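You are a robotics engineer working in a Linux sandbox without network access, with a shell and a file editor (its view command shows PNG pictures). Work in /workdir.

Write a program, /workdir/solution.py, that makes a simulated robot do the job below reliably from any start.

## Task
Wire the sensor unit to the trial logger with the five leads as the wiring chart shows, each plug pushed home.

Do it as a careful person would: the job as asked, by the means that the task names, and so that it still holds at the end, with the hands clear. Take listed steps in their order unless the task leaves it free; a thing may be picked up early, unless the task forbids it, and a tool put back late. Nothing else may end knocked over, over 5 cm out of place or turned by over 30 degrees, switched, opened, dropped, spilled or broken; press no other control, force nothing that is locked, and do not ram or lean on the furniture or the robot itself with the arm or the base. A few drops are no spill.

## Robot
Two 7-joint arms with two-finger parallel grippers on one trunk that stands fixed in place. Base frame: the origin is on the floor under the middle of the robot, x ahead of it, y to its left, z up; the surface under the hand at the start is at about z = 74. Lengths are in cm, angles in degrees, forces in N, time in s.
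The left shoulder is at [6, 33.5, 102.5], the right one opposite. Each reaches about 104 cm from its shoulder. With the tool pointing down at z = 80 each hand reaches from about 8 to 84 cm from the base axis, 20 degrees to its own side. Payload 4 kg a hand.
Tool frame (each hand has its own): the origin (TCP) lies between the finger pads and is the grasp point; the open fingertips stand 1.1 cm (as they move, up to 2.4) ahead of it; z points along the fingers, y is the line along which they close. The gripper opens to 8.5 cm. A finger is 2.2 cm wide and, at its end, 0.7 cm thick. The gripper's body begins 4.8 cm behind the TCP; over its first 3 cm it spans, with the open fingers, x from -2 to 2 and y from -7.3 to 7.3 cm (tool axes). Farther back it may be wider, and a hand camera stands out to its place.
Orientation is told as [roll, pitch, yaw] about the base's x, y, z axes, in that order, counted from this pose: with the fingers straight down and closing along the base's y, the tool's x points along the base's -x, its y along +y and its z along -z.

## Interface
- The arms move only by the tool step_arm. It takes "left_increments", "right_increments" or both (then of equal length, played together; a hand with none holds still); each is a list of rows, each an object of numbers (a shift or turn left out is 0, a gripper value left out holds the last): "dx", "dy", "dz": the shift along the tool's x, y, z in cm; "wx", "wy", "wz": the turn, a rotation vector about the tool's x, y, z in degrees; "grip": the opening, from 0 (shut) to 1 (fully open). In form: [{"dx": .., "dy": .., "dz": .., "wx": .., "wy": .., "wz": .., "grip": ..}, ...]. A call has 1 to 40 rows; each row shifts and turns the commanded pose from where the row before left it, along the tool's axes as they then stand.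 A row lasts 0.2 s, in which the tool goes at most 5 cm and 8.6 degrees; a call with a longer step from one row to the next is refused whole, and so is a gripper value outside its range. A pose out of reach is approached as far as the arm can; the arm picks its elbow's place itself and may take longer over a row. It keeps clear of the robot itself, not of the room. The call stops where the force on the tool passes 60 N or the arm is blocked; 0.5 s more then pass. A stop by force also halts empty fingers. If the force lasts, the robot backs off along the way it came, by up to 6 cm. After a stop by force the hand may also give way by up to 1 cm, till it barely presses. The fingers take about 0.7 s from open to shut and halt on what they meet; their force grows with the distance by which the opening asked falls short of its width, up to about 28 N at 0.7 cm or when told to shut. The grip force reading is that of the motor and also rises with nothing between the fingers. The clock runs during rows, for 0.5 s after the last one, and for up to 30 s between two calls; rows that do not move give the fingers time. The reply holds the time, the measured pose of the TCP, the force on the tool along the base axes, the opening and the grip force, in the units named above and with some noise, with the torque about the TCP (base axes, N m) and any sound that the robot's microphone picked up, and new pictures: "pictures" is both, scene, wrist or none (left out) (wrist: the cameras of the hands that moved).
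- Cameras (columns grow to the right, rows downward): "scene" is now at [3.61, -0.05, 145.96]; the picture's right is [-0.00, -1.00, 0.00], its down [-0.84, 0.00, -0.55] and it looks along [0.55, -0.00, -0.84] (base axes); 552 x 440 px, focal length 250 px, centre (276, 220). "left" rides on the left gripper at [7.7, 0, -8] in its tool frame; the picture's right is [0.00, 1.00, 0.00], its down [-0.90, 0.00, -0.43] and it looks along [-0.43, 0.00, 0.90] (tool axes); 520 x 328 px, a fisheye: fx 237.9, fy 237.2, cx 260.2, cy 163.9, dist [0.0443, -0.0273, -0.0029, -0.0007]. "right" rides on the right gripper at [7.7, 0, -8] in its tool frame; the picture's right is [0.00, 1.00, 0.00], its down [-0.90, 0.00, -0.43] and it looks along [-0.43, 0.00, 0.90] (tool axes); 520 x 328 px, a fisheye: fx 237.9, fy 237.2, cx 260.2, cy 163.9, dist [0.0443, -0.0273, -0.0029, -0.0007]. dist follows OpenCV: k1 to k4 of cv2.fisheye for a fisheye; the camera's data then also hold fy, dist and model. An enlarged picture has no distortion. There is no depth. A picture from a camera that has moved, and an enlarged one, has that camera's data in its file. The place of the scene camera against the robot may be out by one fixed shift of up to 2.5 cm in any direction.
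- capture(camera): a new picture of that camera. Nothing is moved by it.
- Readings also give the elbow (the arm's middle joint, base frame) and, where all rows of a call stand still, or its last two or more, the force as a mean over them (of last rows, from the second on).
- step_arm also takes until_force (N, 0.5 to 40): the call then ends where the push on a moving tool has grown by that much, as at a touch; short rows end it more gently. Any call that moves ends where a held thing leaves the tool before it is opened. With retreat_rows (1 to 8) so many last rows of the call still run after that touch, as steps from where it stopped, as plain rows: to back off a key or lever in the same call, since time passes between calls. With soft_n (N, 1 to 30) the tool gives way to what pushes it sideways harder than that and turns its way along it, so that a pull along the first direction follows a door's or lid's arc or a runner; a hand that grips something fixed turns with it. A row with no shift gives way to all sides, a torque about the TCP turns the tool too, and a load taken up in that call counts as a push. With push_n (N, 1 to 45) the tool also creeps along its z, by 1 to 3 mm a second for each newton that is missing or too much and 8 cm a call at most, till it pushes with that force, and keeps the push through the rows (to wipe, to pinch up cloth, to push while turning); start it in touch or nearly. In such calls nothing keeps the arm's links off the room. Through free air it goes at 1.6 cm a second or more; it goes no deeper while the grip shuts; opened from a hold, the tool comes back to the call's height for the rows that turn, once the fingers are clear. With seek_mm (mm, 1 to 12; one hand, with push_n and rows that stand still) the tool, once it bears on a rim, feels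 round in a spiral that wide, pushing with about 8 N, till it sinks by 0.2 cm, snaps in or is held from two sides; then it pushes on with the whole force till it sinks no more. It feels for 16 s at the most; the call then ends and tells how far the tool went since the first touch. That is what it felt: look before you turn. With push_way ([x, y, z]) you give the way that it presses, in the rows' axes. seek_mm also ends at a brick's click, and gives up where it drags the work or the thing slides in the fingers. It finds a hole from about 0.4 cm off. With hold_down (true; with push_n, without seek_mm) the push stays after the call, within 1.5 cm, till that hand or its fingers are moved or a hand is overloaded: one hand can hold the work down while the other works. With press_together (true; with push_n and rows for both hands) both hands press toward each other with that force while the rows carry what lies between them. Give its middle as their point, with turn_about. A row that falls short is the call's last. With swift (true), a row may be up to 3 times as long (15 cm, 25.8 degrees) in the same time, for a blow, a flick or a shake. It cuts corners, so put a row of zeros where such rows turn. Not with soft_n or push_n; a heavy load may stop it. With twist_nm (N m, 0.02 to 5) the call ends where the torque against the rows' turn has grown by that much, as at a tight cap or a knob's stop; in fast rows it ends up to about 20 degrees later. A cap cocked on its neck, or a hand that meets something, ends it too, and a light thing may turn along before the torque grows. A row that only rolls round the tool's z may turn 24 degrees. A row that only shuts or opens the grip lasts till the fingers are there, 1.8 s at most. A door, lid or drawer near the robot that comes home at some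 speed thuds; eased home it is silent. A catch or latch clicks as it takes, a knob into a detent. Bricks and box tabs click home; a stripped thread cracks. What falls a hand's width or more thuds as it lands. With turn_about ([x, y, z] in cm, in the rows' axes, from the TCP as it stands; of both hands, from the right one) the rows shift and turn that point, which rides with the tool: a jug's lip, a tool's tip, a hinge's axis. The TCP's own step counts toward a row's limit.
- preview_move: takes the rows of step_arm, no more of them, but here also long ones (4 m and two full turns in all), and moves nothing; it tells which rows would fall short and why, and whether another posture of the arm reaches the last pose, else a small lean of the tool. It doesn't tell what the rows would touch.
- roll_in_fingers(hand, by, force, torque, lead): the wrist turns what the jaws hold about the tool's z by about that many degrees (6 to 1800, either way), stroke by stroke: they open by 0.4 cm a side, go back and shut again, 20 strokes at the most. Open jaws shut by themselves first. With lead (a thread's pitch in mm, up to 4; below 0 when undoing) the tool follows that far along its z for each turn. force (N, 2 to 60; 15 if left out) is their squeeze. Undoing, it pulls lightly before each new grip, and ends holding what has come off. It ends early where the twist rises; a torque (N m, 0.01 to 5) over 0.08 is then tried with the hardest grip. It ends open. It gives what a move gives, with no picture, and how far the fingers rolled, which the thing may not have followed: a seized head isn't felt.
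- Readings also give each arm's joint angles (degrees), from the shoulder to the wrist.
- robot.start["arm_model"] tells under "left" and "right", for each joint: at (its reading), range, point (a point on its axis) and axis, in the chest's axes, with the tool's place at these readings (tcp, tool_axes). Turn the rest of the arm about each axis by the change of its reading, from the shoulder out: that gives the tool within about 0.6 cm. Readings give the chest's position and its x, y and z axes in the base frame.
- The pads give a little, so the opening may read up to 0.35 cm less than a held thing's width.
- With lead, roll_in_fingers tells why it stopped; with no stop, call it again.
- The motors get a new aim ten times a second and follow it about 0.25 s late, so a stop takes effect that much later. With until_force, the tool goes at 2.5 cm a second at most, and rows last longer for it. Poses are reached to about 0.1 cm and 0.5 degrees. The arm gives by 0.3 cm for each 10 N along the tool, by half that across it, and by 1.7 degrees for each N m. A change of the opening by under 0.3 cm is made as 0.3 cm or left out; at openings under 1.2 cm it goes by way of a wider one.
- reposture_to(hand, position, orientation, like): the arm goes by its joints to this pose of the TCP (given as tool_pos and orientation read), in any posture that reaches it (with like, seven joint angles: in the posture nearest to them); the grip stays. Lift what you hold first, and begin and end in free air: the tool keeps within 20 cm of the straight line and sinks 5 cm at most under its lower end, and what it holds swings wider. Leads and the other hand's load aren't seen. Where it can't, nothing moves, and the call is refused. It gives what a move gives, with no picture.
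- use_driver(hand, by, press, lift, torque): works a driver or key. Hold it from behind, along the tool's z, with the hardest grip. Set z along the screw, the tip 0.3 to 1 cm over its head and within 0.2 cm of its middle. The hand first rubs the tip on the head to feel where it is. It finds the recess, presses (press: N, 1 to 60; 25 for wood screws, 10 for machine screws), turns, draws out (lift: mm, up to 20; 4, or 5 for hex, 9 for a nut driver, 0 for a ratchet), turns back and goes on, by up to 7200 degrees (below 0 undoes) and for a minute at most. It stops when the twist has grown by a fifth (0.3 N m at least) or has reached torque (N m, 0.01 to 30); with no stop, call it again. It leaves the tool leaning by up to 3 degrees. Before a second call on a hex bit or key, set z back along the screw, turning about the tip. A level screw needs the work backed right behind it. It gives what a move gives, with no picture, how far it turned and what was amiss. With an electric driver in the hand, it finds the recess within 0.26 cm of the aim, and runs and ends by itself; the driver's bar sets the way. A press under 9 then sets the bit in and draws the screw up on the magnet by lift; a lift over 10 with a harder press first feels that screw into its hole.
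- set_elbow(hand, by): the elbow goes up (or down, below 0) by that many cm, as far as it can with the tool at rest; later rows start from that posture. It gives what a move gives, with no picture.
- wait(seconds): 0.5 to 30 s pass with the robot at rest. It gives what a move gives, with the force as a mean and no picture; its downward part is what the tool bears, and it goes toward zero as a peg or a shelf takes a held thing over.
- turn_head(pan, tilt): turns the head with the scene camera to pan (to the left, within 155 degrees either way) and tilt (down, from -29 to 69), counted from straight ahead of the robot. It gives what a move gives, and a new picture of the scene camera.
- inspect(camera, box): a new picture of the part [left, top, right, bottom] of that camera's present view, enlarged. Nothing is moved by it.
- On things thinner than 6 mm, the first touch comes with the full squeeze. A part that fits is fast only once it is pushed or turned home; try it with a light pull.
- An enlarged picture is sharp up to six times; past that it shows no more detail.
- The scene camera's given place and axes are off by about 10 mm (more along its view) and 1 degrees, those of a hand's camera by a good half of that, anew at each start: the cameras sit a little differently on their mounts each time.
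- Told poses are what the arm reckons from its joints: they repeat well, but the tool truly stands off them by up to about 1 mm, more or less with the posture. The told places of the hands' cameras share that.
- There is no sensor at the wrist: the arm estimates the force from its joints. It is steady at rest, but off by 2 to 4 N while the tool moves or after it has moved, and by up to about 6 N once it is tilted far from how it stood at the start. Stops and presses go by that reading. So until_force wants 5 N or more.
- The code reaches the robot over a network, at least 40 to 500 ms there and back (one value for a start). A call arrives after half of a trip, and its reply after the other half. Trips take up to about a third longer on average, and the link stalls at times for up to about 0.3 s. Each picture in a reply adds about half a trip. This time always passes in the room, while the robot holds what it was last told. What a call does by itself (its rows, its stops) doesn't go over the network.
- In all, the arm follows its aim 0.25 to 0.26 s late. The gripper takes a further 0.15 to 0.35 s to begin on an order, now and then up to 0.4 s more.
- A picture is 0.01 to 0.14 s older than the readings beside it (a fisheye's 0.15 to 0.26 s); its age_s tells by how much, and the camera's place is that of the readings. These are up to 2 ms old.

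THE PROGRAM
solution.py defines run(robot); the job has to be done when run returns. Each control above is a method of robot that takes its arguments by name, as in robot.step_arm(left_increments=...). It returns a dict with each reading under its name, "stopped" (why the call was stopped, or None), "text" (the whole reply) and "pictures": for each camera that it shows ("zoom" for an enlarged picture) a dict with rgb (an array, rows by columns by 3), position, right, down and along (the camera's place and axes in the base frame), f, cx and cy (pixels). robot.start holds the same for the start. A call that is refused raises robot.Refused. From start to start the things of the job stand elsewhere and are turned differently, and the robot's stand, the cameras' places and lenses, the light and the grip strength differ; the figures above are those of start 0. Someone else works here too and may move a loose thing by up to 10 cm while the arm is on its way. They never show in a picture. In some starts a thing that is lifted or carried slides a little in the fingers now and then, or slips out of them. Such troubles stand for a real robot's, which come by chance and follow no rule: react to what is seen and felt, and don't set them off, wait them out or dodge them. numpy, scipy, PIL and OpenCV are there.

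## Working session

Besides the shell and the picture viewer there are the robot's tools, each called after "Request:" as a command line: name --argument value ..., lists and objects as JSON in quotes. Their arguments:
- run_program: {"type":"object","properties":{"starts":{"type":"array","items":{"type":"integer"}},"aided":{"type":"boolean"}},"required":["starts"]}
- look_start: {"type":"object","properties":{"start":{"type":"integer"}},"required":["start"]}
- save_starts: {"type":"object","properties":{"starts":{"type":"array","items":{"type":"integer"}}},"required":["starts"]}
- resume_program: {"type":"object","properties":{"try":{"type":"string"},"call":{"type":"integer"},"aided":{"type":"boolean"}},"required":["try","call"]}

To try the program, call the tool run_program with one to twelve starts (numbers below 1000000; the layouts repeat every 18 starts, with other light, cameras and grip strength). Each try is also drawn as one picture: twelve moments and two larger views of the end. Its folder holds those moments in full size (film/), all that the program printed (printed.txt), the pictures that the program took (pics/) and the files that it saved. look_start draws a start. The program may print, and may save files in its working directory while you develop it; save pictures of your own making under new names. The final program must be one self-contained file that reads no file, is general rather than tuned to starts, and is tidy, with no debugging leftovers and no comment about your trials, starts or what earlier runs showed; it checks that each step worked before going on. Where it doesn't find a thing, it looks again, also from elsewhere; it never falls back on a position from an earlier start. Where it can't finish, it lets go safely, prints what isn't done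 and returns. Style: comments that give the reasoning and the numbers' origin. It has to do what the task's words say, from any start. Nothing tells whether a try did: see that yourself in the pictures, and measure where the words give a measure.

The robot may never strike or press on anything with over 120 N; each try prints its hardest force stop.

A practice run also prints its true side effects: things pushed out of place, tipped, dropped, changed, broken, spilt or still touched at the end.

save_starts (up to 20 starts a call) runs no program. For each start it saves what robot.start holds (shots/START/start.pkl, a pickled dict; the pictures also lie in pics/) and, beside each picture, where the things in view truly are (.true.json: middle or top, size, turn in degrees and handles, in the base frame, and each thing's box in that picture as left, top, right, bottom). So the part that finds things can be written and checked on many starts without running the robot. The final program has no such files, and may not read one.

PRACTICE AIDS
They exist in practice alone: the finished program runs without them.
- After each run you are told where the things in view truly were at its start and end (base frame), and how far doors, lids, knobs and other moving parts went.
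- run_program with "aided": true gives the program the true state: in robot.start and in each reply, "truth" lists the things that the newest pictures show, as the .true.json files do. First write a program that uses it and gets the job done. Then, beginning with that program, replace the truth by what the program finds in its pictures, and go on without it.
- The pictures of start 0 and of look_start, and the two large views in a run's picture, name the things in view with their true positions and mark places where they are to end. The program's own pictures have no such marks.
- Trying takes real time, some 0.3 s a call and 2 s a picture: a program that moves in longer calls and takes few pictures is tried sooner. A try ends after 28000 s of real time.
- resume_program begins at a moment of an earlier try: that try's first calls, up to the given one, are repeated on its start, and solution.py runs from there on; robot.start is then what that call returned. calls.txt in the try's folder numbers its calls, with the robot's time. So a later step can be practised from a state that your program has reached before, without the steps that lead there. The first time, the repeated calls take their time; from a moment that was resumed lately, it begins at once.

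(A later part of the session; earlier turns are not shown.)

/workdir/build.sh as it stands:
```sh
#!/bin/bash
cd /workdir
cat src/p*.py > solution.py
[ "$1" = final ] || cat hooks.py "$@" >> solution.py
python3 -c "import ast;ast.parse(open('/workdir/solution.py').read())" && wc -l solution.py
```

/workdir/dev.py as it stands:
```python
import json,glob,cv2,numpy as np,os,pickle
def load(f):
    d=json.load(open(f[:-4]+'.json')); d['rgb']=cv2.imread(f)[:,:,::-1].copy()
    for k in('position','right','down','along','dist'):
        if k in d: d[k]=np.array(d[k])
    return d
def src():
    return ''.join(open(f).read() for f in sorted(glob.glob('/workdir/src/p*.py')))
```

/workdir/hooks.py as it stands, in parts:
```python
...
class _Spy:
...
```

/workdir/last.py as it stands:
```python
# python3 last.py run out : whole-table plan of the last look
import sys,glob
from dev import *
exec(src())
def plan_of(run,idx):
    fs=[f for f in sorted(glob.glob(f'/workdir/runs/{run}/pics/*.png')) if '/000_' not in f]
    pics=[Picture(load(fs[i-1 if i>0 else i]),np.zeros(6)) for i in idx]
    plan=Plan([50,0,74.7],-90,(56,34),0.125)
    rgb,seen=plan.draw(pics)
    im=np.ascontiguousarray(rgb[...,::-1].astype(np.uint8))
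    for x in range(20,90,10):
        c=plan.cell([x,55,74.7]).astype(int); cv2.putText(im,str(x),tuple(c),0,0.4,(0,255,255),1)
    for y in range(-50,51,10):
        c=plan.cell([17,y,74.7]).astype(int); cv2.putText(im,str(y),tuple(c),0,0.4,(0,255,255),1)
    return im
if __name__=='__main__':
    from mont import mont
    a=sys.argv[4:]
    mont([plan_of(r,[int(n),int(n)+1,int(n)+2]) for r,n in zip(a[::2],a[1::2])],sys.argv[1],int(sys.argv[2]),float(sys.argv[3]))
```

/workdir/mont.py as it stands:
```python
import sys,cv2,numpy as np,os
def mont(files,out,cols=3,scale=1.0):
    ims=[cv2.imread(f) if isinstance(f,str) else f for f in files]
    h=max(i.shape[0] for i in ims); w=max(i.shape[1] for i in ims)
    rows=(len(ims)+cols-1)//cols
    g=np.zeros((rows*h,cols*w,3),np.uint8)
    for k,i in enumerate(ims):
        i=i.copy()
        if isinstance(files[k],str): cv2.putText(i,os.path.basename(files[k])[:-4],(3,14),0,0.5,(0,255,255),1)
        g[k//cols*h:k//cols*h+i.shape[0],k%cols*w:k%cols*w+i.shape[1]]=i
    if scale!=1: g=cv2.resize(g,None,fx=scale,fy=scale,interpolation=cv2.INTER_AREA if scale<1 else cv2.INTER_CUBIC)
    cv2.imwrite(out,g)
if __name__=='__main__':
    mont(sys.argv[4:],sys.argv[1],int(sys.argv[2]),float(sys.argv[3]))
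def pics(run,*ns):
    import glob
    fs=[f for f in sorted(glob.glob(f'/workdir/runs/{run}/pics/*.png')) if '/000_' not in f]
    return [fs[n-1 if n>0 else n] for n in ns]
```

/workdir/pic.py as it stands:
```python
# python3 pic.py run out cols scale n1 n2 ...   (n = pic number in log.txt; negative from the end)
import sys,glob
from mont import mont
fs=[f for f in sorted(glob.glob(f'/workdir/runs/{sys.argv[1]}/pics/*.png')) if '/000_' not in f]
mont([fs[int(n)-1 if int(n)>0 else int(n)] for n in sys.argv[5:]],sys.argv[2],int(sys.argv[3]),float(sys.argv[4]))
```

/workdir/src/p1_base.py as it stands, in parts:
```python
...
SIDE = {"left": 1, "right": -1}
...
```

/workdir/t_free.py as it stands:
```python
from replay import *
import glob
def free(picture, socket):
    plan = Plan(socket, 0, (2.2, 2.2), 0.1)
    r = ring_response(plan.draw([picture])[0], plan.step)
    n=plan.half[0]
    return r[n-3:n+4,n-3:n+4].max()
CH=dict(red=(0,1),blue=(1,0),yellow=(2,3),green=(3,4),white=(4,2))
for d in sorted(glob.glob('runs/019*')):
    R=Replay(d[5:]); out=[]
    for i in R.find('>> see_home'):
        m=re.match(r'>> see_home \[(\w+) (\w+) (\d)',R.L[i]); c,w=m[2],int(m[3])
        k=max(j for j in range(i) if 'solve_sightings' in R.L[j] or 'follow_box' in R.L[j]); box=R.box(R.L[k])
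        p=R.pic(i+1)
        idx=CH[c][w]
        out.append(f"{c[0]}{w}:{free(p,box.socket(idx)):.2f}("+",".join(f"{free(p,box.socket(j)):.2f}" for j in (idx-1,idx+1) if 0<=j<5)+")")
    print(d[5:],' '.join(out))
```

```bash
cd /workdir && sed -n '66,165p' runs/019_start15/log.txt | cut -c1-250
```

```text
  = read_chart {red:[0 1] blue:[1 0] yellow:[2 3] green:[3 4] white:[4 2]}
  = sight_lead L(88 red {0:<red [42.82, 7.44, 74.7] az90.0 el0.0> 1:<red [43.94, -40.14, 74.7] az-90.0 el0.0>} None)
  = sight_lead L(-200 blue {0:<blue [53.94, 8.61, 74.7] az100.0 el0.0> 1:<blue [63.94, -38.14, 74.7] az-75.0 el0.0>} 1)
  = sight_lead L(274 yellow {0:<yellow [30.19, 18.06, 74.7] az90.0 el0.0> 1:<yellow [29.44, -29.79, 74.7] az-90.0 el0.0>} None)
  = sight_lead L(84 green {0:<green [40.49, 8.99, 74.7] az85.0 el0.0> 1:<green [39.52, -38.84, 74.7] az-90.0 el0.0>} None)
  = sight_lead L(81 white {0:<white [37.39, 24.31, 74.7] az90.0 el0.0> 1:<white [30.94, -22.19, 74.7] az-120.0 el0.0>} None)
  = options blue drawing:-50 lifting:10 crowd [0.00 0.10]
>> try_drawing [L(-200 blue {0:<blue [53.94, 8.61, 74.7] az100.0 el0.0> 1:<blue [63.94, -38.14, 74.7] az-75.0 el0.0>} 1)]
  = clear_places [<blue [50.44, -38.64, 74.7] az-119.7 el0.0> <blue [47.44, -37.14, 74.7] az-134.1 el0.0> <blue [45.94, -34.14, 74.7] az-148.5 el0.0> <blue [47.44, -19.14, 74.7] az138.1 el0.0> <blue [48.94, -16.14, 74.7] az124.6 el0.0> <blue [45.94, 
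>> shift [<blue [63.94, -38.14, 74.7] az-75.0 el0.0> <blue [50.44, -38.64, 74.7] az-119.7 el0.0> [12.78 right <blue [0.0, 0.0, 2.05] az0.0 el0.0> [-29,55,-56,68,-136,-78,83]]]
>> take [right [-29,55,-56,68,-136,-78,83] <blue [0.0, 0.0, 2.05] az0.0 el0.0> <blue [63.94, -38.14, 74.7] az-75.0 el0.0>]
   #47 repo t116.1 r [63.95,-38.12,89.75] o0.0,105.1 F[-0.8,-0.6,0.7] w8.51/0.1 q[-29,56,-56,68,-135,-78,82] 
   #48 step t117.8 r [63.9,-38.16,83.74] o0.0,105.1 F[0.4,-0.1,-0.9] w5.51/0.0 q[-29,60,-54,72,-132,-71,80] 
   #50 capture right pic19
  = fit_plug [<blue [63.77, -38.03, 74.67] az-78.5 el0.8> 0.93]
  = sight_plug <blue [63.77, -38.03, 74.67] az-78.5 el0.0>
   #51 step t121.1 r [63.91,-38.16,83.76] o0.0,105.1 F[0.5,-0.3,-0.8] w2.26/0.1 q[-29,60,-54,72,-132,-71,80] 
   #52 step t122.1 r [63.84,-38.02,81.73] o-0.1,101.3 F[-0.3,0.4,1.5] w2.26/0.1 q[-29,61,-53,73,-132,-69,76] 
   #53 step t125.0 r [63.71,-38.03,76.63] o0.1,101.3 F[-0.3,-0.8,0.9] w2.26/0.0 q[-28,64,-51,75,-129,-64,73] 
   #54 step t126.4 r [63.71,-38.04,76.67] o0.1,101.3 F[-0.3,-0.8,1.1] w1.41/31.5 q[-28,64,-51,75,-129,-64,73] 
  = take [63.77,-38.03,76.72,-78.5,0.0]
   #55 step t133.0 r [52.44,-38.33,78.72] o-0.3,71.9 F[1.2,1.9,-1.4] w1.41/32.4 q[-35,51,-46,100,-133,-50,39] stopped in row 13 (right hand): the force on the tool changed by as much as was asked; the commanded pose now lies on the row's line, as far
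        true [52.1, -39.3, 76.7] tilt 90
   #56 step t134.5 r [52.4,-38.64,76.87] o0.0,72.4 F[-0.4,-2.2,1.9] w1.41/31.9 q[-34,53,-45,100,-132,-49,39] 
  = try_drawing True
   #57 step t136.0 r [52.41,-38.6,76.88] o0.0,72.4 F[0.1,-0.7,1.5] w2.63/0.0 q[-34,53,-45,100,-132,-49,39] 
>> rest [right]
   #58 step t137.4 r [52.4,-38.56,87.99] o-0.2,72.4 F[1.1,0.5,-0.4] w2.63/0.0 q[-39,43,-54,96,-141,-61,46] 
   #59 repo t139.9 r [41.97,-54.03,102.02] o27.7,65.0 F[0.0,-1.0,-1.1] w2.63/0.1 q[-44,27,-49,93,-136,-86,51] 
>> look []
   #60 inspect scene pic20
   #61 inspect scene pic21
   #62 inspect scene pic22
  = follow_box [<box [62.85, 6.88, 78.72] -88.9> 0.93]
  = follow_box [<box [57.82, -19.37, 78.88] -98.8> 0.94]
  = sight_lead L(89 red {0:<red [42.82, 7.71, 74.7] az90.0 el0.0> 1:<red [43.94, -40.14, 74.7] az-90.0 el0.0>} None)
  = sight_lead L(-200 blue {0:<blue [54.32, 7.49, 74.7] az105.0 el0.0> 1:<blue [52.39, -38.84, 74.7] az-110.0 el0.0>} 1)
  = sight_lead L(275 yellow {0:<yellow [30.19, 18.06, 74.7] az90.0 el0.0> 1:<yellow [29.44, -29.79, 74.7] az-90.0 el0.0>} None)
  = sight_lead L(85 green {0:<green [40.69, 8.91, 74.7] az80.0 el0.0> 1:<green [39.52, -38.64, 74.7] az-90.0 el0.0>} None)
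  = sight_lead L(81 white {0:<white [37.32, 24.31, 74.7] az90.0 el0.0> 1:<white [30.94, -22.19, 74.7] az-120.0 el0.0>} None)
  = options blue drawing:-50 lifting:10 crowd [0.01 0.05]
>> try_drawing [L(-200 blue {0:<blue [54.32, 7.49, 74.7] az105.0 el0.0> 1:<blue [52.39, -38.84, 74.7] az-110.0 el0.0>} 1)]
  = clear_places [<blue [47.44, -14.64, 74.7] az114.6 el0.0> <blue [48.94, -13.14, 74.7] az95.2 el0.0> <blue [45.94, -16.14, 74.7] az134.8 el0.0>]
  = try_drawing False
>> try_lifting [L(-200 blue {0:<blue [54.32, 7.49, 74.7] az105.0 el0.0> 1:<blue [52.39, -38.84, 74.7] az-110.0 el0.0>} 1)]
>> carry_box [1 [61.77,-19.99,78.88]]
   #63 step t145.2 r [42.0,-54.01,101.99] o27.7,65.0 F[0.0,-1.0,-1.0] w6.03/0.2 q[-44,27,-49,93,-136,-86,51] 
   #64 repo t150.2 r [64.84,-20.48,89.4] o14.9,-9.0 F[-0.4,-2.0,0.3] w6.03/0.0 q[1,64,-34,36,-157,-98,-30] 
   #65 step t155.5 r [64.86,-20.46,78.33] o15.1,-8.8 F[0.3,-1.3,1.9] w6.03/0.1 q[-2,70,-36,44,-153,-86,-32] 
   #66 step t157.5 l [41.97,53.99,102.03] o27.9,-65.2 F[0.3,-0.4,-1.5] w6.03/0.1 q[-44,27,-49,93,-136,-86,51] 
   #67 repo t162.1 l [52.51,24.51,94.56] o6.3,-32.9 F[0.0,-0.9,-1.9] w6.03/0.0 q[-5,38,-48,90,-132,-78,-21] 
   #68 repo t165.7 l [50.76,-18.24,89.39] o-15.0,-8.9 F[0.0,-0.8,-0.8] w6.03/0.0 q[36,58,-46,57,-127,-73,-69] 
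   #69 step t171.0 l [50.72,-18.35,78.32] o-15.0,-8.8 F[0.3,-1.5,-1.5] w6.03/0.0 q[36,65,-42,64,-122,-61,-76] 
   #70 step t174.2 l [51.27,-18.93,78.18] o-13.6,-9.4 F[-17.0,2.6,1.0] w6.07/1.1 q[36,66,-43,60,-123,-63,-72] 
        right [64.18, -20.55, 78.52] [21.8, -0.6, -4.6]
        boxes [([57.8, -19.6, 76.5], 1, None)]
   #71 step t176.6 l [51.26,-19.02,78.13] o-13.2,-9.4 F[-27.8,9.0,4.6] w6.14/3.6 q[37,67,-43,58,-124,-64,-72] 
        right [64.14, -20.52, 78.59] [29.0, -3.4, -6.0]
        boxes [([57.7, -19.6, 76.5], 1, None)]
   #72 step t179.0 l [51.28,-19.07,78.12] o-12.9,-9.4 F[-32.2,10.6,5.7] w6.22/4.5 q[37,67,-43,58,-124,-65,-71] 
        right [64.14, -20.53, 78.57] [30.2, -4.6, -5.5]
        boxes [([57.8, -19.6, 76.5], 1, None)]
   #73 step t182.3 l [50.91,-18.98,77.89] o-12.2,-10.0 F[-1.0,-0.4,-0.7] w5.99/0.0 q[36,67,-44,58,-124,-64,-71] stops so far: 1 | stopped in row 10 (left hand): the arm was blocked; the commanded pose is now the measured one
        right [63.83, -20.73, 80.51] [6.4, -0.7, -3.2]
        boxes [([57.5, -19.7, 76.6], 3, None)]
   #74 step t183.6 l [51.03,-19.06,78.04] o-12.1,-10.2 F[-1.0,0.2,-0.7] w5.99/0.4 q[36,67,-44,58,-124,-65,-70] stops so far: 1 | stopped in row 1 (left hand): the held thing left the tool; the commanded pose is now the measured one
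        right [63.94, -20.69, 80.72] [-1.8, -0.1, 0.5]
        boxes [([57.5, -19.7, 76.5], 1, None)]
   #75 step t186.4 l [49.56,-18.81,78.06] o-12.2,-10.2 F[0.3,-2.4,-1.4] w5.99/0.0 q[37,66,-44,61,-124,-64,-72] stops so far: 1
        right [62.49, -20.48, 80.88] [0.4, -0.5, 0.4]
        boxes [([57.5, -19.7, 76.5], 1, None)]
   #76 step t189.2 l [49.51,-18.81,76.02] o-12.3,-10.2 F[0.3,-0.3,2.3] w5.99/0.1 q[37,68,-43,62,-123,-62,-74] stops so far: 1
        right [62.74, -20.38, 80.57] [-4.5, -2.1, 29.5]
        boxes [([57.6, -19.7, 76.5], 1, None)]
   #77 step t191.8 l [47.28,-18.46,76.03] o-12.2,-9.9 F[2.7,-0.8,-0.3] w5.99/0.0 q[37,66,-42,67,-123,-60,-78] stops so far: 1 | stopped in row 7 (right hand): the held thing left the tool; the commanded pose is now the measured one
        right [64.62, -20.73, 78.58] [0.4, -0.8, 0.4]
        boxes [([57.5, -19.7, 76.5], 1, None)]
   #78 step t193.8 l [47.44,-18.46,87.09] o-12.3,-10.0 F[0.9,-0.6,-2.9] w5.99/0.1 q[36,58,-46,62,-128,-71,-71] stops so far: 1
        right [64.64, -20.66, 89.6] [-0.8, -0.6, 0.3]
        boxes [([57.5, -19.7, 76.5], 1, None)]
  = try_lifting True
>> rest [left]
   #79 repo t197.3 l [51.48,24.83,93.32] o6.6,-31.0 F[-1.0,-1.0,-0.8] w5.99/0.0 q[-7,38,-50,92,-132,-77,-24] stops so far: 1
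   #80 repo t202.0 l [41.97,54.03,102.03] o28.1,-64.8 F[0.8,-0.8,-0.5] w5.99/0.1 q[-44,28,-50,93,-135,-87,50] stops so far: 1
>> rest [right]
   #81 repo t207.2 r [42.0,-53.98,102.04] o27.9,65.0 F[0.6,-1.3,-0.1] w5.88/0.1 q[-44,28,-50,93,-135,-87,50] stops so far: 1
>> look []
   #82 inspect scene pic23
   #83 inspect scene pic24
   #84 inspect scene pic25
  = follow_box [<box [62.84, 6.88, 78.72] -88.8> 0.93]
  = follow_box [<box [57.51, -19.65, 78.88] -100.0> 0.94]
  = sight_lead L(90 red {0:<red [42.81, 7.42, 74.7] az90.0 el0.0> 1:<red [44.13, -40.48, 74.7] az-85.0 el0.0>} None)
  = sight_lead L(-200 blue {0:<blue [54.31, 7.42, 74.7] az105.0 el0.0> 1:<blue [52.31, -38.85, 74.7] az-110.0 el0.0>} 1)
  = sight_lead L(275 yellow {0:<yellow [30.31, 18.05, 74.7] az85.0 el0.0> 1:<yellow [29.56, -29.85, 74.7] az-90.0 el0.0>} None)
  = sight_lead L(86 green {0:<green [40.48, 9.05, 74.7] az85.0 el0.0> 1:<green [39.51, -38.98, 74.7] az-90.0 el0.0>} None)
  = sight_lead L(81 white {0:<white [37.31, 24.52, 74.7] az90.0 el0.0> 1:<white [30.81, -22.38, 74.7] az-120.0 el0.0>} None)
  = options blue drawing:-50 lifting:10 crowd [0.03 0.01]
>> try_drawing [L(-200 blue {0:<blue [54.31, 7.42, 74.7] az105.0 el0.0> 1:<blue [52.31, -38.85, 74.7] az-110.0 el0.0>} 1)]
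  = clear_places [<blue [47.44, -14.64, 74.7] az112.6 el0.0> <blue [48.94, -14.64, 74.7] az82.9 el0.0> <blue [45.94, -16.14, 74.7] az132.7 el0.0>]
```

```bash
cd /workdir && python3 seq.py 019_start15 v/a.png 3 0.8 -10 52 74 110 167 281 399 648 && python3 seq.py 019_start8 v/b.png 3 0.8 -5 52 74 117 408 443 477 511 && python3 seq.py 019_start6 v/c.png 3 0.8 10 52 74 106 448 482 512 701
```

```text
(no output)
```

View /workdir/v/a.png

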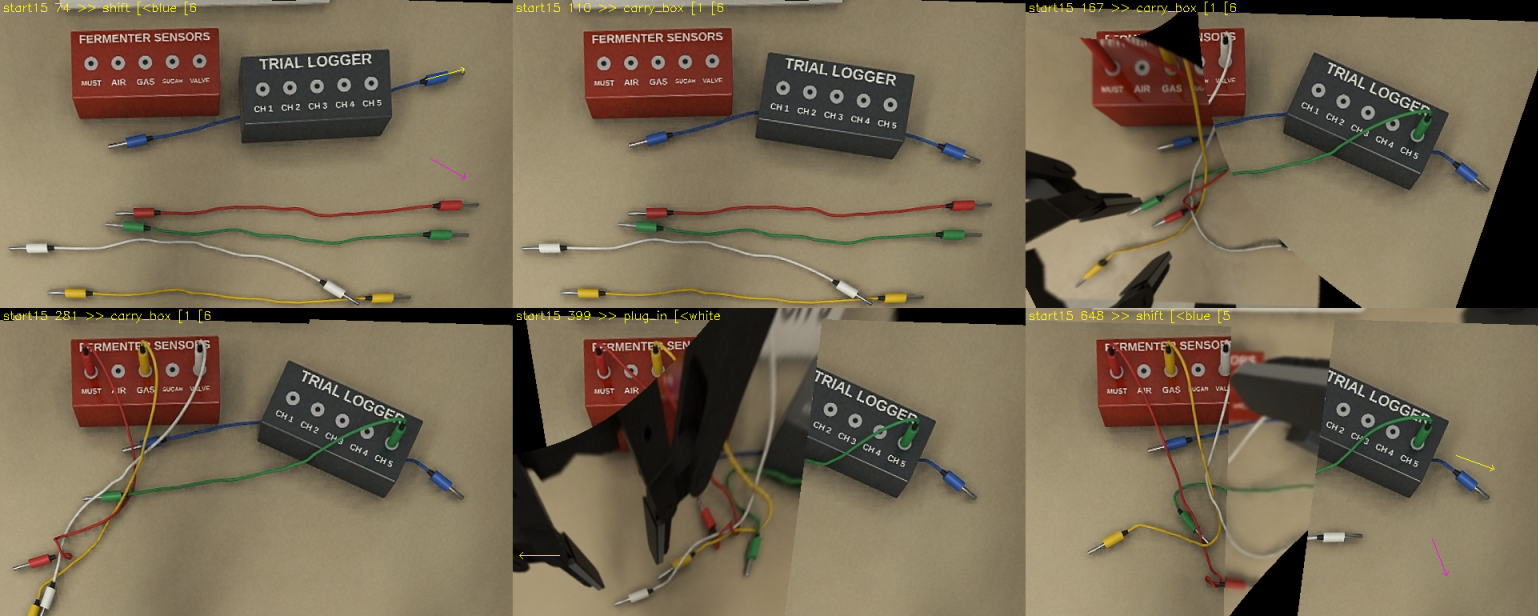

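View /workdir/v/b.png

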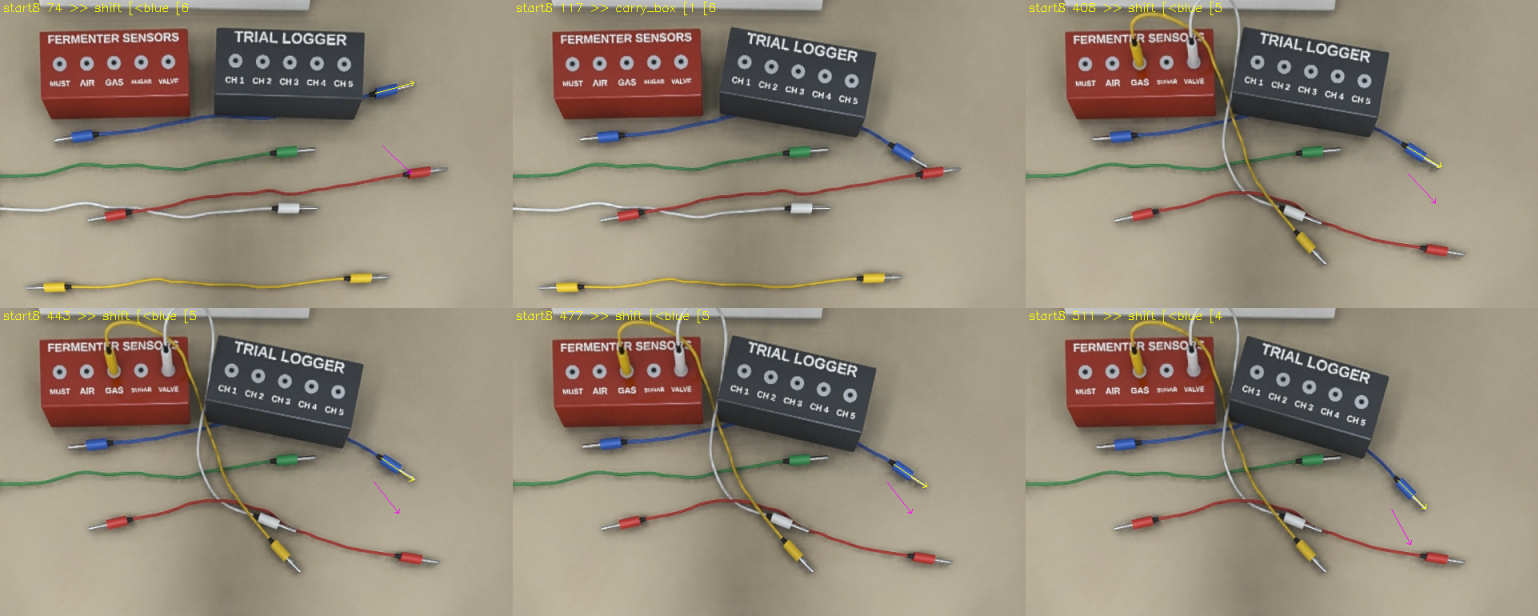

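View /workdir/v/c.png

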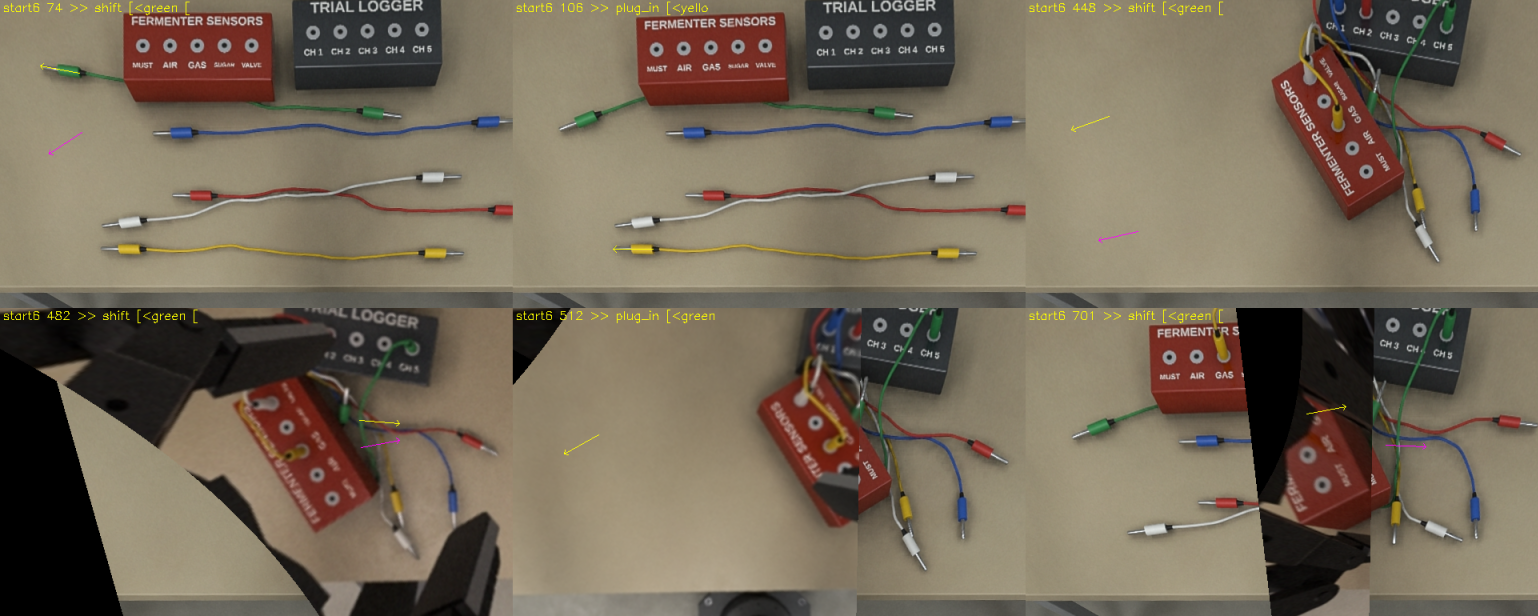

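```bash
cd /workdir && for n in 167 224 281 340; do sed -n "$((n+7)),$((n+30))p" runs/019_start15/log.txt | grep -v "^>>" | cut -c1-200 | paste - - - | sed -e 's/  */ /g' -e 's/q\[[^]]*\]//' -e 's/stops so far: [0-9]* |\?//' -e 's/; the commanded[^\t]*//' | head -6; echo; done
```

```text
 #90 repo t231.3 l [50.42,-18.45,89.42] o-14.9,-10.3 F[1.9,-0.7,-1.6] w5.99/0.1  stops so far: 1	 #91 step t236.6 l [50.52,-18.42,78.25] o-14.8,-9.9 F[0.2,0.0,-0.8] w5.99/0.0 q[36,65,-42,64,-122,-61,-75] stops so far: 1	 #92 step t239.0 l [51.03,-18.78,78.32] o-13.6,-10.4 F[-21.5,9.9,4.1] w6.14/4.8 q[36,66,-43,60,-124,-63,-72] stops so far: 1
 right [63.86, -20.9, 78.6] [23.9, -2.7, -5.5]	 boxes [([57.5, -19.8, 76.5], 1, None)]	 #93 step t241.4 l [51.0,-18.97,78.23] o-13.1,-10.4 F[-30.0,13.6,6.9] w6.22/7.3  stops so far: 1
 right [63.83, -20.99, 78.65] [28.8, -4.0, -5.6]	 boxes [([57.5, -19.8, 76.5], 1, None)]	 #94 step t243.8 l [51.03,-19.08,78.19] o-12.7,-10.3 F[-32.9,15.1,7.2] w6.25/8.2  stops so far: 1
 right [63.82, -21.01, 78.65] [30.4, -6.9, -5.7]	 boxes [([57.5, -19.9, 76.5], 1, None)]	 #95 step t247.1 l [50.78,-18.97,78.06] o-12.2,-11.2 F[0.7,0.0,-2.0] w5.92/0.1   stopped in row 10 (left hand): the arm was blocked
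 right [63.63, -21.26, 80.58] [5.7, -1.3, -3.2]	 boxes [([57.4, -20.1, 76.6], 3, None)]	 #96 step t248.5 l [50.97,-19.12,78.07] o-12.3,-11.2 F[-0.8,-0.9,-1.8] w5.92/0.1   stopped in row 1 (left hand): the held thing left the tool; the comman
 right [63.64, -21.18, 80.72] [-0.9, -0.2, -0.3]	 boxes [([57.4, -20.1, 76.5], 1, None)]	 #97 step t251.3 l [49.49,-18.84,78.07] o-12.3,-11.2 F[0.5,-1.0,-1.9] w5.92/0.1  stops so far: 2

 #112 repo t297.3 l [50.38,-18.68,89.35] o-14.8,-11.3 F[0.8,-0.6,-2.9] w5.92/0.0  stops so far: 2	 #113 step t302.5 l [50.43,-18.68,78.41] o-15.3,-11.4 F[1.4,0.2,-1.0] w5.92/0.1 q[36,65,-43,64,-122,-61,-74] stops so far: 2	 #114 step t304.9 l [50.96,-18.96,78.45] o-14.0,-11.7 F[-20.2,10.8,4.7] w6.1/5.5 q[36,66,-43,60,-123,-63,-71] stops so far: 2
 right [63.7, -21.54, 78.56] [24.2, -1.5, -6.0]	 boxes [([57.4, -20.2, 76.5], 1, None)]	 #115 step t307.4 l [50.87,-19.2,78.33] o-13.5,-11.7 F[-27.5,13.5,6.1] w6.22/6.5  stops so far: 2
 right [63.59, -21.66, 78.68] [29.9, -3.0, -6.6]	 boxes [([57.3, -20.2, 76.6], 2, None)]	 #116 step t309.8 l [50.9,-19.25,78.32] o-13.2,-11.7 F[-31.1,15.4,6.7] w6.25/7.8  stops so far: 2
 right [63.62, -21.65, 78.63] [32.0, -6.0, -7.1]	 boxes [([57.3, -20.2, 76.5], 1, None)]	 #117 step t313.1 l [50.51,-19.23,78.03] o-12.4,-12.2 F[0.1,-1.2,-3.6] w5.92/0.0   stopped in row 10 (left hand): the arm was blocked
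 right [63.43, -21.86, 80.69] [4.8, -1.5, -3.3]	 boxes [([57.3, -20.4, 76.8], 5, None)]	 #118 step t314.4 l [50.71,-19.25,78.23] o-12.3,-12.2 F[0.3,-1.2,-1.8] w5.92/0.1   stopped in row 1 (left hand): the held thing left the tool; the comman
 right [63.48, -21.73, 80.75] [-0.7, -0.3, 0.3]	 boxes [([57.1, -20.4, 76.5], 1, None)]	 #119 step t317.2 l [49.22,-18.94,78.19] o-12.4,-12.3 F[0.3,-0.7,-2.4] w5.92/0.2  stops so far: 3

 #134 repo t363.1 l [50.15,-18.94,89.34] o-14.9,-12.0 F[0.1,-0.8,-1.5] w5.92/0.2  stops so far: 3	 #135 step t368.3 l [50.13,-18.78,78.37] o-14.9,-12.1 F[0.1,-1.2,-0.5] w5.92/0.0 q[36,65,-42,64,-122,-60,-73] stops so far: 3	 #136 step t370.7 l [50.68,-19.12,78.31] o-13.6,-12.4 F[-18.8,6.2,0.2] w6.03/3.7 q[36,66,-43,61,-124,-63,-70] stops so far: 3
 right [63.44, -21.82, 78.42] [22.7, -3.1, -4.3]	 boxes [([57.1, -20.5, 76.5], 1, None)]	 #137 step t373.2 l [50.64,-19.21,78.32] o-13.0,-12.8 F[-28.7,13.4,6.0] w6.14/6.2  stops so far: 3
 right [63.32, -21.97, 78.58] [29.9, -4.3, -6.2]	 boxes [([57.0, -20.6, 76.5], 2, None)]	 #138 step t375.6 l [50.68,-19.25,78.31] o-12.6,-12.8 F[-33.9,15.9,8.1] w6.22/7.8  stops so far: 3
 right [63.32, -21.98, 78.53] [31.9, -7.0, -7.0]	 boxes [([57.0, -20.6, 76.5], 1, None)]	 #139 step t378.9 l [50.25,-19.26,77.95] o-11.9,-13.3 F[0.2,-0.7,-1.6] w5.92/0.2   stopped in row 10 (left hand): the arm was blocked
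 right [63.07, -22.26, 80.61] [4.8, -1.0, -2.5]	 boxes [([56.8, -20.9, 76.6], 2, None)]	 #140 step t380.3 l [50.51,-19.31,78.19] o-11.9,-13.5 F[0.2,-0.5,-0.9] w5.92/0.1   stopped in row 1 (left hand): the held thing left the tool; the comman
 right [63.16, -22.15, 80.63] [-2.1, -1.8, 0.7]	 boxes [([56.8, -20.9, 76.5], 1, None)]	 #141 step t383.1 l [49.06,-18.96,78.2] o-12.0,-13.4 F[1.9,-0.2,-1.6] w5.92/0.0  stops so far: 4

 #158 repo t431.6 l [49.81,-19.21,89.38] o-15.1,-13.4 F[0.1,-0.9,-2.9] w5.92/0.1  stops so far: 4	 #159 step t436.8 l [49.77,-19.18,78.39] o-15.1,-13.4 F[-0.3,-0.1,-1.0] w5.92/0.0 q[36,65,-43,64,-122,-60,-73] stops so far: 4	 #160 step t439.2 l [50.35,-19.53,78.36] o-13.9,-13.8 F[-18.6,9.9,3.7] w6.07/4.9 q[37,66,-44,61,-123,-62,-70] stops so far: 4
 right [63.04, -22.54, 78.42] [22.1, -2.7, -6.0]	 boxes [([56.7, -21.0, 76.5], 1, None)]	 #161 step t441.6 l [50.3,-19.71,78.31] o-13.2,-13.8 F[-29.2,14.4,6.3] w6.22/7.5  stops so far: 4
 right [62.94, -22.62, 78.57] [30.8, -5.5, -8.0]	 boxes [([56.7, -21.0, 76.5], 2, None)]	 #162 step t444.0 l [50.33,-19.81,78.26] o-12.7,-13.8 F[-31.3,15.6,6.7] w6.25/8.4  stops so far: 4
 right [62.95, -22.65, 78.48] [32.0, -7.5, -7.3]	 boxes [([56.7, -21.1, 76.5], 1, None)]	 #163 step t447.3 l [49.95,-19.76,78.07] o-11.9,-14.2 F[0.6,-0.4,-1.8] w5.92/0.1   stopped in row 10 (left hand): the arm was blocked
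 right [62.7, -22.88, 80.25] [5.8, -0.6, -3.1]	 boxes [([56.5, -21.3, 76.6], 2, None)]	 #164 step t448.7 l [50.15,-19.86,78.2] o-11.9,-14.4 F[-0.7,-0.2,-1.6] w5.92/0.1   stopped in row 1 (left hand): the held thing left the tool; the comman
 right [62.86, -22.63, 80.54] [-1.0, -1.4, -0.5]	 boxes [([56.5, -21.3, 76.5], 1, None)]	 #165 step t451.5 l [48.64,-19.43,78.18] o-11.9,-14.4 F[0.1,-0.2,-2.5] w5.92/0.1  stops so far: 5
```

```bash
cd /workdir && sed -i "s/sorted(glob.glob(f'\/workdir\/runs\/{\([a-z.]*\(\[1\]\)\?\)}\/pics\/\*.png'))/sorted(glob.glob(f'\/workdir\/runs\/{\1}\/pics\/*.png'),key=lambda f:(int(f.split('\/')[-1].split('_')[0]),f))/" replay.py mont.py last.py pic.py && grep -c "key=lambda f" replay.py mont.py last.py pic.py; python3 t_free.py; cat exp_base.py e2.py | head -80; sed -n 60,76p runs/019_start15/calls.txt | cut -c1-160
```

```text
replay.py:1
mont.py:1
last.py:1
pic.py:1
019_start1 w0:0.00(0.82) y1:0.00(0.66,0.85) r1:0.00(0.35,0.73) r0:0.00(0.83) y0:0.00(0.70,0.54) g0:0.00(0.00,0.00) g1:0.00(0.00) b0:0.00(0.00,0.15)
019_start10 y1:0.00(0.64,0.59) w0:0.00(0.76) w1:0.00(0.48,0.00) g0:0.17(0.84,0.00) b1:0.00(0.52) b0:0.19(0.88,0.62) w1:0.03(0.56,0.00)
019_start11 w0:0.00(0.82) y0:0.00(1.02,1.03) g0:0.05(0.00,0.00) r1:0.00(0.27,0.52) r0:0.00(0.71) b1:0.03(0.62)
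019_start13 y0:0.00(0.98,0.97) w0:0.10(0.75) w1:0.03(0.00,0.56) r1:0.00(0.24,0.00) g1:0.00(0.61) b1:0.00(0.04) r1:0.00(0.00,0.00) b1:0.00(0.00)
019_start14 y1:0.00(0.52,0.59) w0:0.24(0.74) r0:0.00(0.63) r1:0.00(0.39,0.40) g1:0.00(0.00) b0:0.00(0.00,0.49)
019_start15 w0:0.08(0.74) y0:0.00(0.75,0.71) g1:0.13(0.79) r1:0.00(0.27,0.51) r0:0.00(0.63)
019_start16 y0:0.00(0.65,0.59) w1:0.00(0.53,0.51) r1:0.00(0.45,0.03) g0:0.00(0.00,0.77) g1:0.00(0.58) b1:0.03(0.46)
019_start17 y0:0.00(0.72,0.62) w0:0.00(0.75) r0:0.00(0.76) g0:0.00(0.00,0.00) b1:0.02(0.56) b0:0.00(0.00,0.00)
019_start4 y1:0.00(0.52,0.55) r1:0.00(0.67,0.59) r0:0.00(0.73) w1:0.01(0.00,0.00) g0:0.00(0.72,0.74) g1:0.00(0.00) b0:0.00(0.00,1.07)
019_start6 y0:0.00(0.73,0.73) r1:0.00(0.34,0.56) w0:0.00(0.71) b1:0.00(0.00) g0:0.00(0.00,0.00) g1:0.00(0.42)
019_start8 y0:0.00(0.80,0.72) w0:0.00(0.69) r1:0.00(0.60,0.58) g0:0.01(0.00,0.00)
019_start9 y0:0.00(0.89,0.73) w0:0.00(0.86) w1:0.00(0.07,0.57) r1:0.00(0.36,0.08) r0:0.00(0.88) b0:0.00(0.58,0.04) g0:0.00(0.00,0.45)
import numpy as np, time
from scipy.spatial.transform import Rotation as Ro
SHOWQ=True
UP=np.array([0,0,1.]); R0=np.diag([-1.,1,-1]); SIDE={'left':1,'right':-1}
def heading(az): return np.array([np.cos(np.radians(az)),np.sin(np.radians(az)),0])
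def frame(psi,beta):
    a=heading(psi); t=np.radians(beta)
    z=-UP*np.cos(t)+a*np.sin(t); x=(UP*np.sin(t)+a*np.cos(t))
    return np.c_[x,np.cross(z,x),z]
def wrap(a): return (a+180)%360-180
CAM=np.array([7.7,0,-8]); LOOK=np.array([-0.4325,0,0.9016])
class Bot:
    def __init__(s,robot):
        s.r=robot; s.last=dict(robot.start); s.psi={'left':-180.,'right':180.}
    def call(s,name,quiet=False,**k):
        r=getattr(s.r,name)(**k)
        s.last.update(r)
        if not quiet and name not in('inspect','capture'):
          for h in ([k['hand']] if 'hand' in k else [h for h in SIDE if h+'_increments' in k]):
            extra=[l for l in r['text'].split('\n') if not l.startswith(('left_','right_','chest','head','clock','left j','right j'))]
            print(name,r.get('clock'),h,r.get(h+'_tool_pos'),np.round(s.state(h)[3:],1),'F',r.get(h+'_contact_force'),'w',r.get(h+'_width'),r.get(h+'_finger_force'),*(('q',np.round(r.get(h+'_joint angles')).astype(int)) if SHOWQ else ()),extra or '')
        return r
    def pose(s,h):
        return np.array(s.last[h+'_tool_pos']),Ro.from_euler('xyz',s.last[h+'_orientation'],degrees=True).as_matrix()@R0
    def state(s,h):
        p,R=s.pose(h); psi=np.degrees(np.arctan2(R[1,1],R[0,1]))+90
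        return np.r_[p,s.psi[h]+wrap(psi-s.psi[h]),np.degrees(np.arctan2(R[2,0],-R[2,2]))]
    def rows(s,h,way,v=4.5,w=8.):
        p,R=s.pose(h); a=s.state(h); out=[]
        for b in way:
            b=np.array(b,float)
            n=int(max(1,np.ceil(np.linalg.norm(b[:3]-a[:3])/v),np.ceil(np.hypot(*(b[3:]-a[3:]))/w)))
            for k in range(1,n+1):
                c=a+(b-a)*k/n; Rn=frame(*c[3:])
                out.append(dict(zip(('dx','dy','dz','wx','wy','wz'),map(float,np.r_[R.T@(c[:3]-p),Ro.from_matrix(R.T@Rn).as_rotvec(degrees=True)]))))
                p,R=c[:3],Rn
            a=b
        return out
    def move(s,ways,v=4.5,w=8.,grip=None,**k):
        rows={h:s.rows(h,way,v,w) for h,way in ways.items()}
        n=max(map(len,rows.values()))
        for h in rows:
            rows[h]+=[{}]*(n-len(rows[h])); s.psi[h]=ways[h][-1][3]
            if grip is not None: rows[h][0]['grip']=grip
        for i in range(0,n,40):
            r=s.call('step_arm',**{h+'_increments':v[i:i+40] for h,v in rows.items()},**k)
        return r
    def grip(s,h,g,**k): return s.call('step_arm',**{h+'_increments':[dict(grip=g)]},**k)
    def zoom(s,cam,box): return s.call('inspect',camera=cam,box=[int(b) for b in box])['pictures']['zoom']
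def view(target,psi,beta,dist):
    R=frame(psi,beta); return np.r_[target-R@(CAM+LOOK*dist),psi,beta]
def park(h): return [36,SIDE[h]*54,104,SIDE[h]*90,10]
def proj(pic,P):
    d=np.array(P)-pic['position']; z=d@pic['along']
    return np.stack([pic['cx']+pic['f']*(d@pic['right'])/z,pic['cy']+pic['f']*(d@pic['down'])/z],-1)

def _work(self):
    for arm in self.arms:
        arm.move(np.r_[arm.rest_pose[0] - 6, arm.side * 45, arm.pose[2:]])
        self.rest(arm)
    self.head = Head(self.robot)
    self.survey()
    arm = self.arms[0]
    for which, up, fwd, lean0 in ((1, 0.25, 0.13, -20), (0, 0.25, 0.17, -40)):
        box = self.boxes[which]
        back = heading(box.yaw + 90)
        spot = box.point(0, -5, -1.4)
        touches = [pose_with([-FINGER_HALF_WIDTH, 0, FINGER_END], spot, box.yaw - 90, lean) for lean in (lean0,)]
        _, route, touch = min(((*self.route_to(arm, [shifted(t, 9 * UP - 2 * back), t]), t) for t in touches), key=first)
        arm.grip(0)
        arm.swing(route, shifted(touch, 9 * UP - 2 * back))
        arm.go(shifted(touch, -1 * back))
        log("touch", touch.round(2))
        arm.go(shifted(touch, -0.2 * back))
        row = dict(zip(("dx", "dy", "dz"), ((fwd * back + up * UP) @ arm.axes).tolist()))
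        arm.play([dict(zip(("dx", "dy", "dz"), ((0.9 * back) @ arm.axes).tolist())), {}, {}])
        for k in range(9):
            arm.play([row, {}, {}])
        self.head.enlarge(box.corners(4))
        self.robot.wait(seconds=20)
60 140.2 s inspect
61 140.7 s inspect
62 141.2 s inspect
63 145.2 s step_arm
64 150.2 s reposture_to
65 155.5 s step_arm
66 157.5 s step_arm
67 162.1 s reposture_to
68 165.7 s reposture_to
69 171.0 s step_arm
70 174.2 s step_arm
71 176.6 s step_arm
72 179.0 s step_arm
73 182.3 s step_arm
74 183.6 s step_arm
75 186.4 s step_arm
76 189.2 s step_arm
```

```bash
cd /workdir && cat > e3.py <<'E'
def run(robot):
    r = _Spy(robot)
    print(sorted(robot.start.keys()))
    class A(Arm):
        def __init__(s, h): s.robot, s.hand, s.side, s.reply, s.mount = r, h, SIDE[h], robot.start, np.zeros(6)
    arms = [A("left"), A("right")]
    def rows(arm, shift, n): return [dict(zip(("dx", "dy", "dz"), (np.array(shift, float) @ arm.axes / n).tolist()))] * n
    for sh in ([0, 0, 2.2], [0, 0, 0.5], [-1, 0, 2.2]):
        print("L", sh, robot.preview_move(left_increments=rows(arms[0], sh, 10))["text"][:500])
    print("both", robot.preview_move(left_increments=rows(arms[0], [0, 0, 2.2], 10), right_increments=rows(arms[1], [0, 0, 2.2], 10))["text"][:500])
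    for k in range(5):
        rep = robot.step_arm(left_increments=rows(arms[0], [0, 0, 0.44], 2), right_increments=rows(arms[1], [0, 0, 0.44], 2), pictures="scene" if k in (0, 4) else "none")
        print(rep["text"][:900].replace("\n", "|"))
        print([(t["centre"], t.get("tilt")) for t in rep.get("truth") or [] if "logger" in t["name"]])
E
./build.sh e3.py
```

```text
1921 solution.py
```

Request:
resume_program --try "019_start15" --call 72 --aided true

```text
start 15: the program ran to its end; ended at 187 s after 9 calls; force stops 0; side effects: none; picture: runs/020_start15/film.png
truly, at the start (base frame, cm): red lead middle [43.4, -16.3, 74.3]; red plug middle [42.8, 8.5, 74.7], turned -179.0 degrees; red plug middle [44.0, -41.2, 74.7], turned 2.0 degrees; blue lead middle [59.0, -14.7, 74.3]; blue plug middle [53.8, 9.7, 74.7], turned 13.0 degrees; blue plug middle [63.9, -39.1, 74.7], turned -170.0 degrees; yellow lead middle [29.9, -5.7, 74.3]; yellow plug middle [30.3, 19.2, 74.7], turned 179.0 degrees; yellow plug middle [29.5, -30.6, 74.7], turned 1.0 degrees; green lead middle [39.5, -14.8, 74.3]; green plug middle [40.7, 10.1, 74.7], turned 174.0 degrees; green plug middle [39.4, -39.7, 74.7], turned 0.0 degrees; white lead middle [37.0, 0.4, 74.3]; white plug middle [37.3, 25.2, 74.7], turned 177.0 degrees; white plug middle [30.3, -23.1, 74.8], turned 20.0 degrees; sensor unit middle [62.8, 6.9, 76.4], turned -89.0 degrees
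truly, at the end (base frame, cm): red lead middle [43.4, -16.3, 74.3]; red plug middle [42.8, 8.5, 74.7], turned -179.0 degrees; red plug middle [44.0, -41.2, 74.7], turned 2.0 degrees; blue lead middle [57.1, -15.8, 74.3]; blue plug middle [54.2, 8.5, 74.7], turned 16.0 degrees; blue plug middle [52.0, -39.7, 74.7], turned 159.0 degrees; yellow lead middle [29.9, -5.7, 74.3]; yellow plug middle [30.3, 19.2, 74.7], turned 179.0 degrees; yellow plug middle [29.5, -30.6, 74.7], turned 1.0 degrees; green lead middle [39.5, -14.8, 74.3]; green plug middle [40.7, 10.1, 74.7], turned 174.0 degrees; green plug middle [39.4, -39.7, 74.7], turned 0.0 degrees; white lead middle [37.0, 0.4, 74.3]; white plug middle [37.3, 25.2, 74.7], turned 177.0 degrees; white plug middle [30.3, -23.1, 74.8], turned 20.0 degrees; trial logger middle [57.5, -19.6, 76.5], turned -100.0 degrees
ngles: [36.6, 67.4, -43.8, 57.3, -125.1, -65.2, -70.2]|left_elbow: [37.52, 10.51, 119.1]|right_tool_pos: [63.53, -20.47, 80.11]|right_orientation: [0.6, 12.8, -9.2]|right_contact_force: [27.0, -2.8, -3.1]|right_torque: [0.12, -0.47, -0.1]|right_width: 6.03|right_finger_force: 0.0|right_joint angles: [-3.5, 65.4, -37.2, 53.1, -152.5, -80.8, -34.6]|right_elbow: [43.98, -35.99, 120.29]|left joints allow a turn about the tool's z of: [250.0, -130.0]|right joints allow a turn about the tool's z of: [150.0, -220.0]|chest position: [0.02, -0.01, 102.47]|chest axes: [[1.0, 0.0, -0.0001], [0.0, 1.0, 0.0], [0.0001, 0.0, 1.0]]|head pan, tilt: [0.0, 52.0]
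[([57.3, -19.5, 77.2], 11)]
clock: 185.2|left_tool_pos: [50.92, -19.05, 78.05]|left_orientation: [0.3, -12.2, -9.9]|left_contact_force: [-29.6, 4.3, -5.2]|left_torque: [0.11, 0.14, 0.18]|left_width: 6.03|left_finger_force: 0.1|left_joint angles: [36.5, 67.2, -43.8, 58.0, -124.4, -64.7, -70.5]|left_elbow: [37.51, 10.6, 119.19]|right_tool_pos: [63.55, -20.58, 80.32]|right_orientation: [0.4, 12.9, -9.6]|right_contact_force: [26.9, -3.7, -6.4]|right_torque: [-0.06, -0.51, -0.3]|right_width: 5.99|right_finger_force: 0.0|right_joint angles: [-3.5, 65.4, -37.2, 52.8, -152.6, -81.3, -34.8]|right_elbow: [43.99, -35.99, 120.41]|left joints allow a turn about the tool's z of: [250.0, -130.0]|right joints allow a turn about the tool's z of: [150.0, -220.0]|chest position: [0.02, -0.01, 102.47]|chest axes: [[1.0, 0.0, -0.0001], [0.0, 1.0, 0.0], [0.0001, 0.0, 1.0]]|head pan, tilt: [0.0, 52.0]
[([57.3, -19.6, 77.3], 12)]
clock: 186.9|left_tool_pos: [51.0, -18.92, 77.95]|left_orientation: [0.2, -12.3, -9.9]|left_contact_force: [0.0, -0.9, -2.7]|left_torque: [0.11, -0.1, 0.2]|left_width: 5.99|left_finger_force: 0.0|left_joint angles: [36.3, 67.2, -43.7, 58.4, -124.3, -64.3, -70.6]|left_elbow: [37.51, 10.71, 119.2]|right_tool_pos: [63.87, -20.75, 80.64]|right_orientation: [0.3, 12.3, -10.0]|right_contact_force: [5.9, -1.5, -3.5]|right_torque: [-0.03, -0.57, -0.14]|right_width: 6.03|right_finger_force: 0.1|right_joint angles: [-3.5, 65.1, -37.1, 52.7, -152.4, -81.2, -35.1]|right_elbow: [43.9, -36.01, 120.6]|left joints allow a turn about the tool's z of: [250.0, -130.0]|right joints allow a turn about the tool's z of: [150.0, -220.0]|chest position: [0.03, -0.01, 102.47]|chest axes: [[1.0, 0.0001, -0.0002], [-0.0001, 1.0, 0.0], [0.0002, 0.0, 1.0]]|head pan, tilt: [0.0, 52.0]|stops so far: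 1|stopped in row 2 
[([57.6, -19.7, 76.6], 3)]
```

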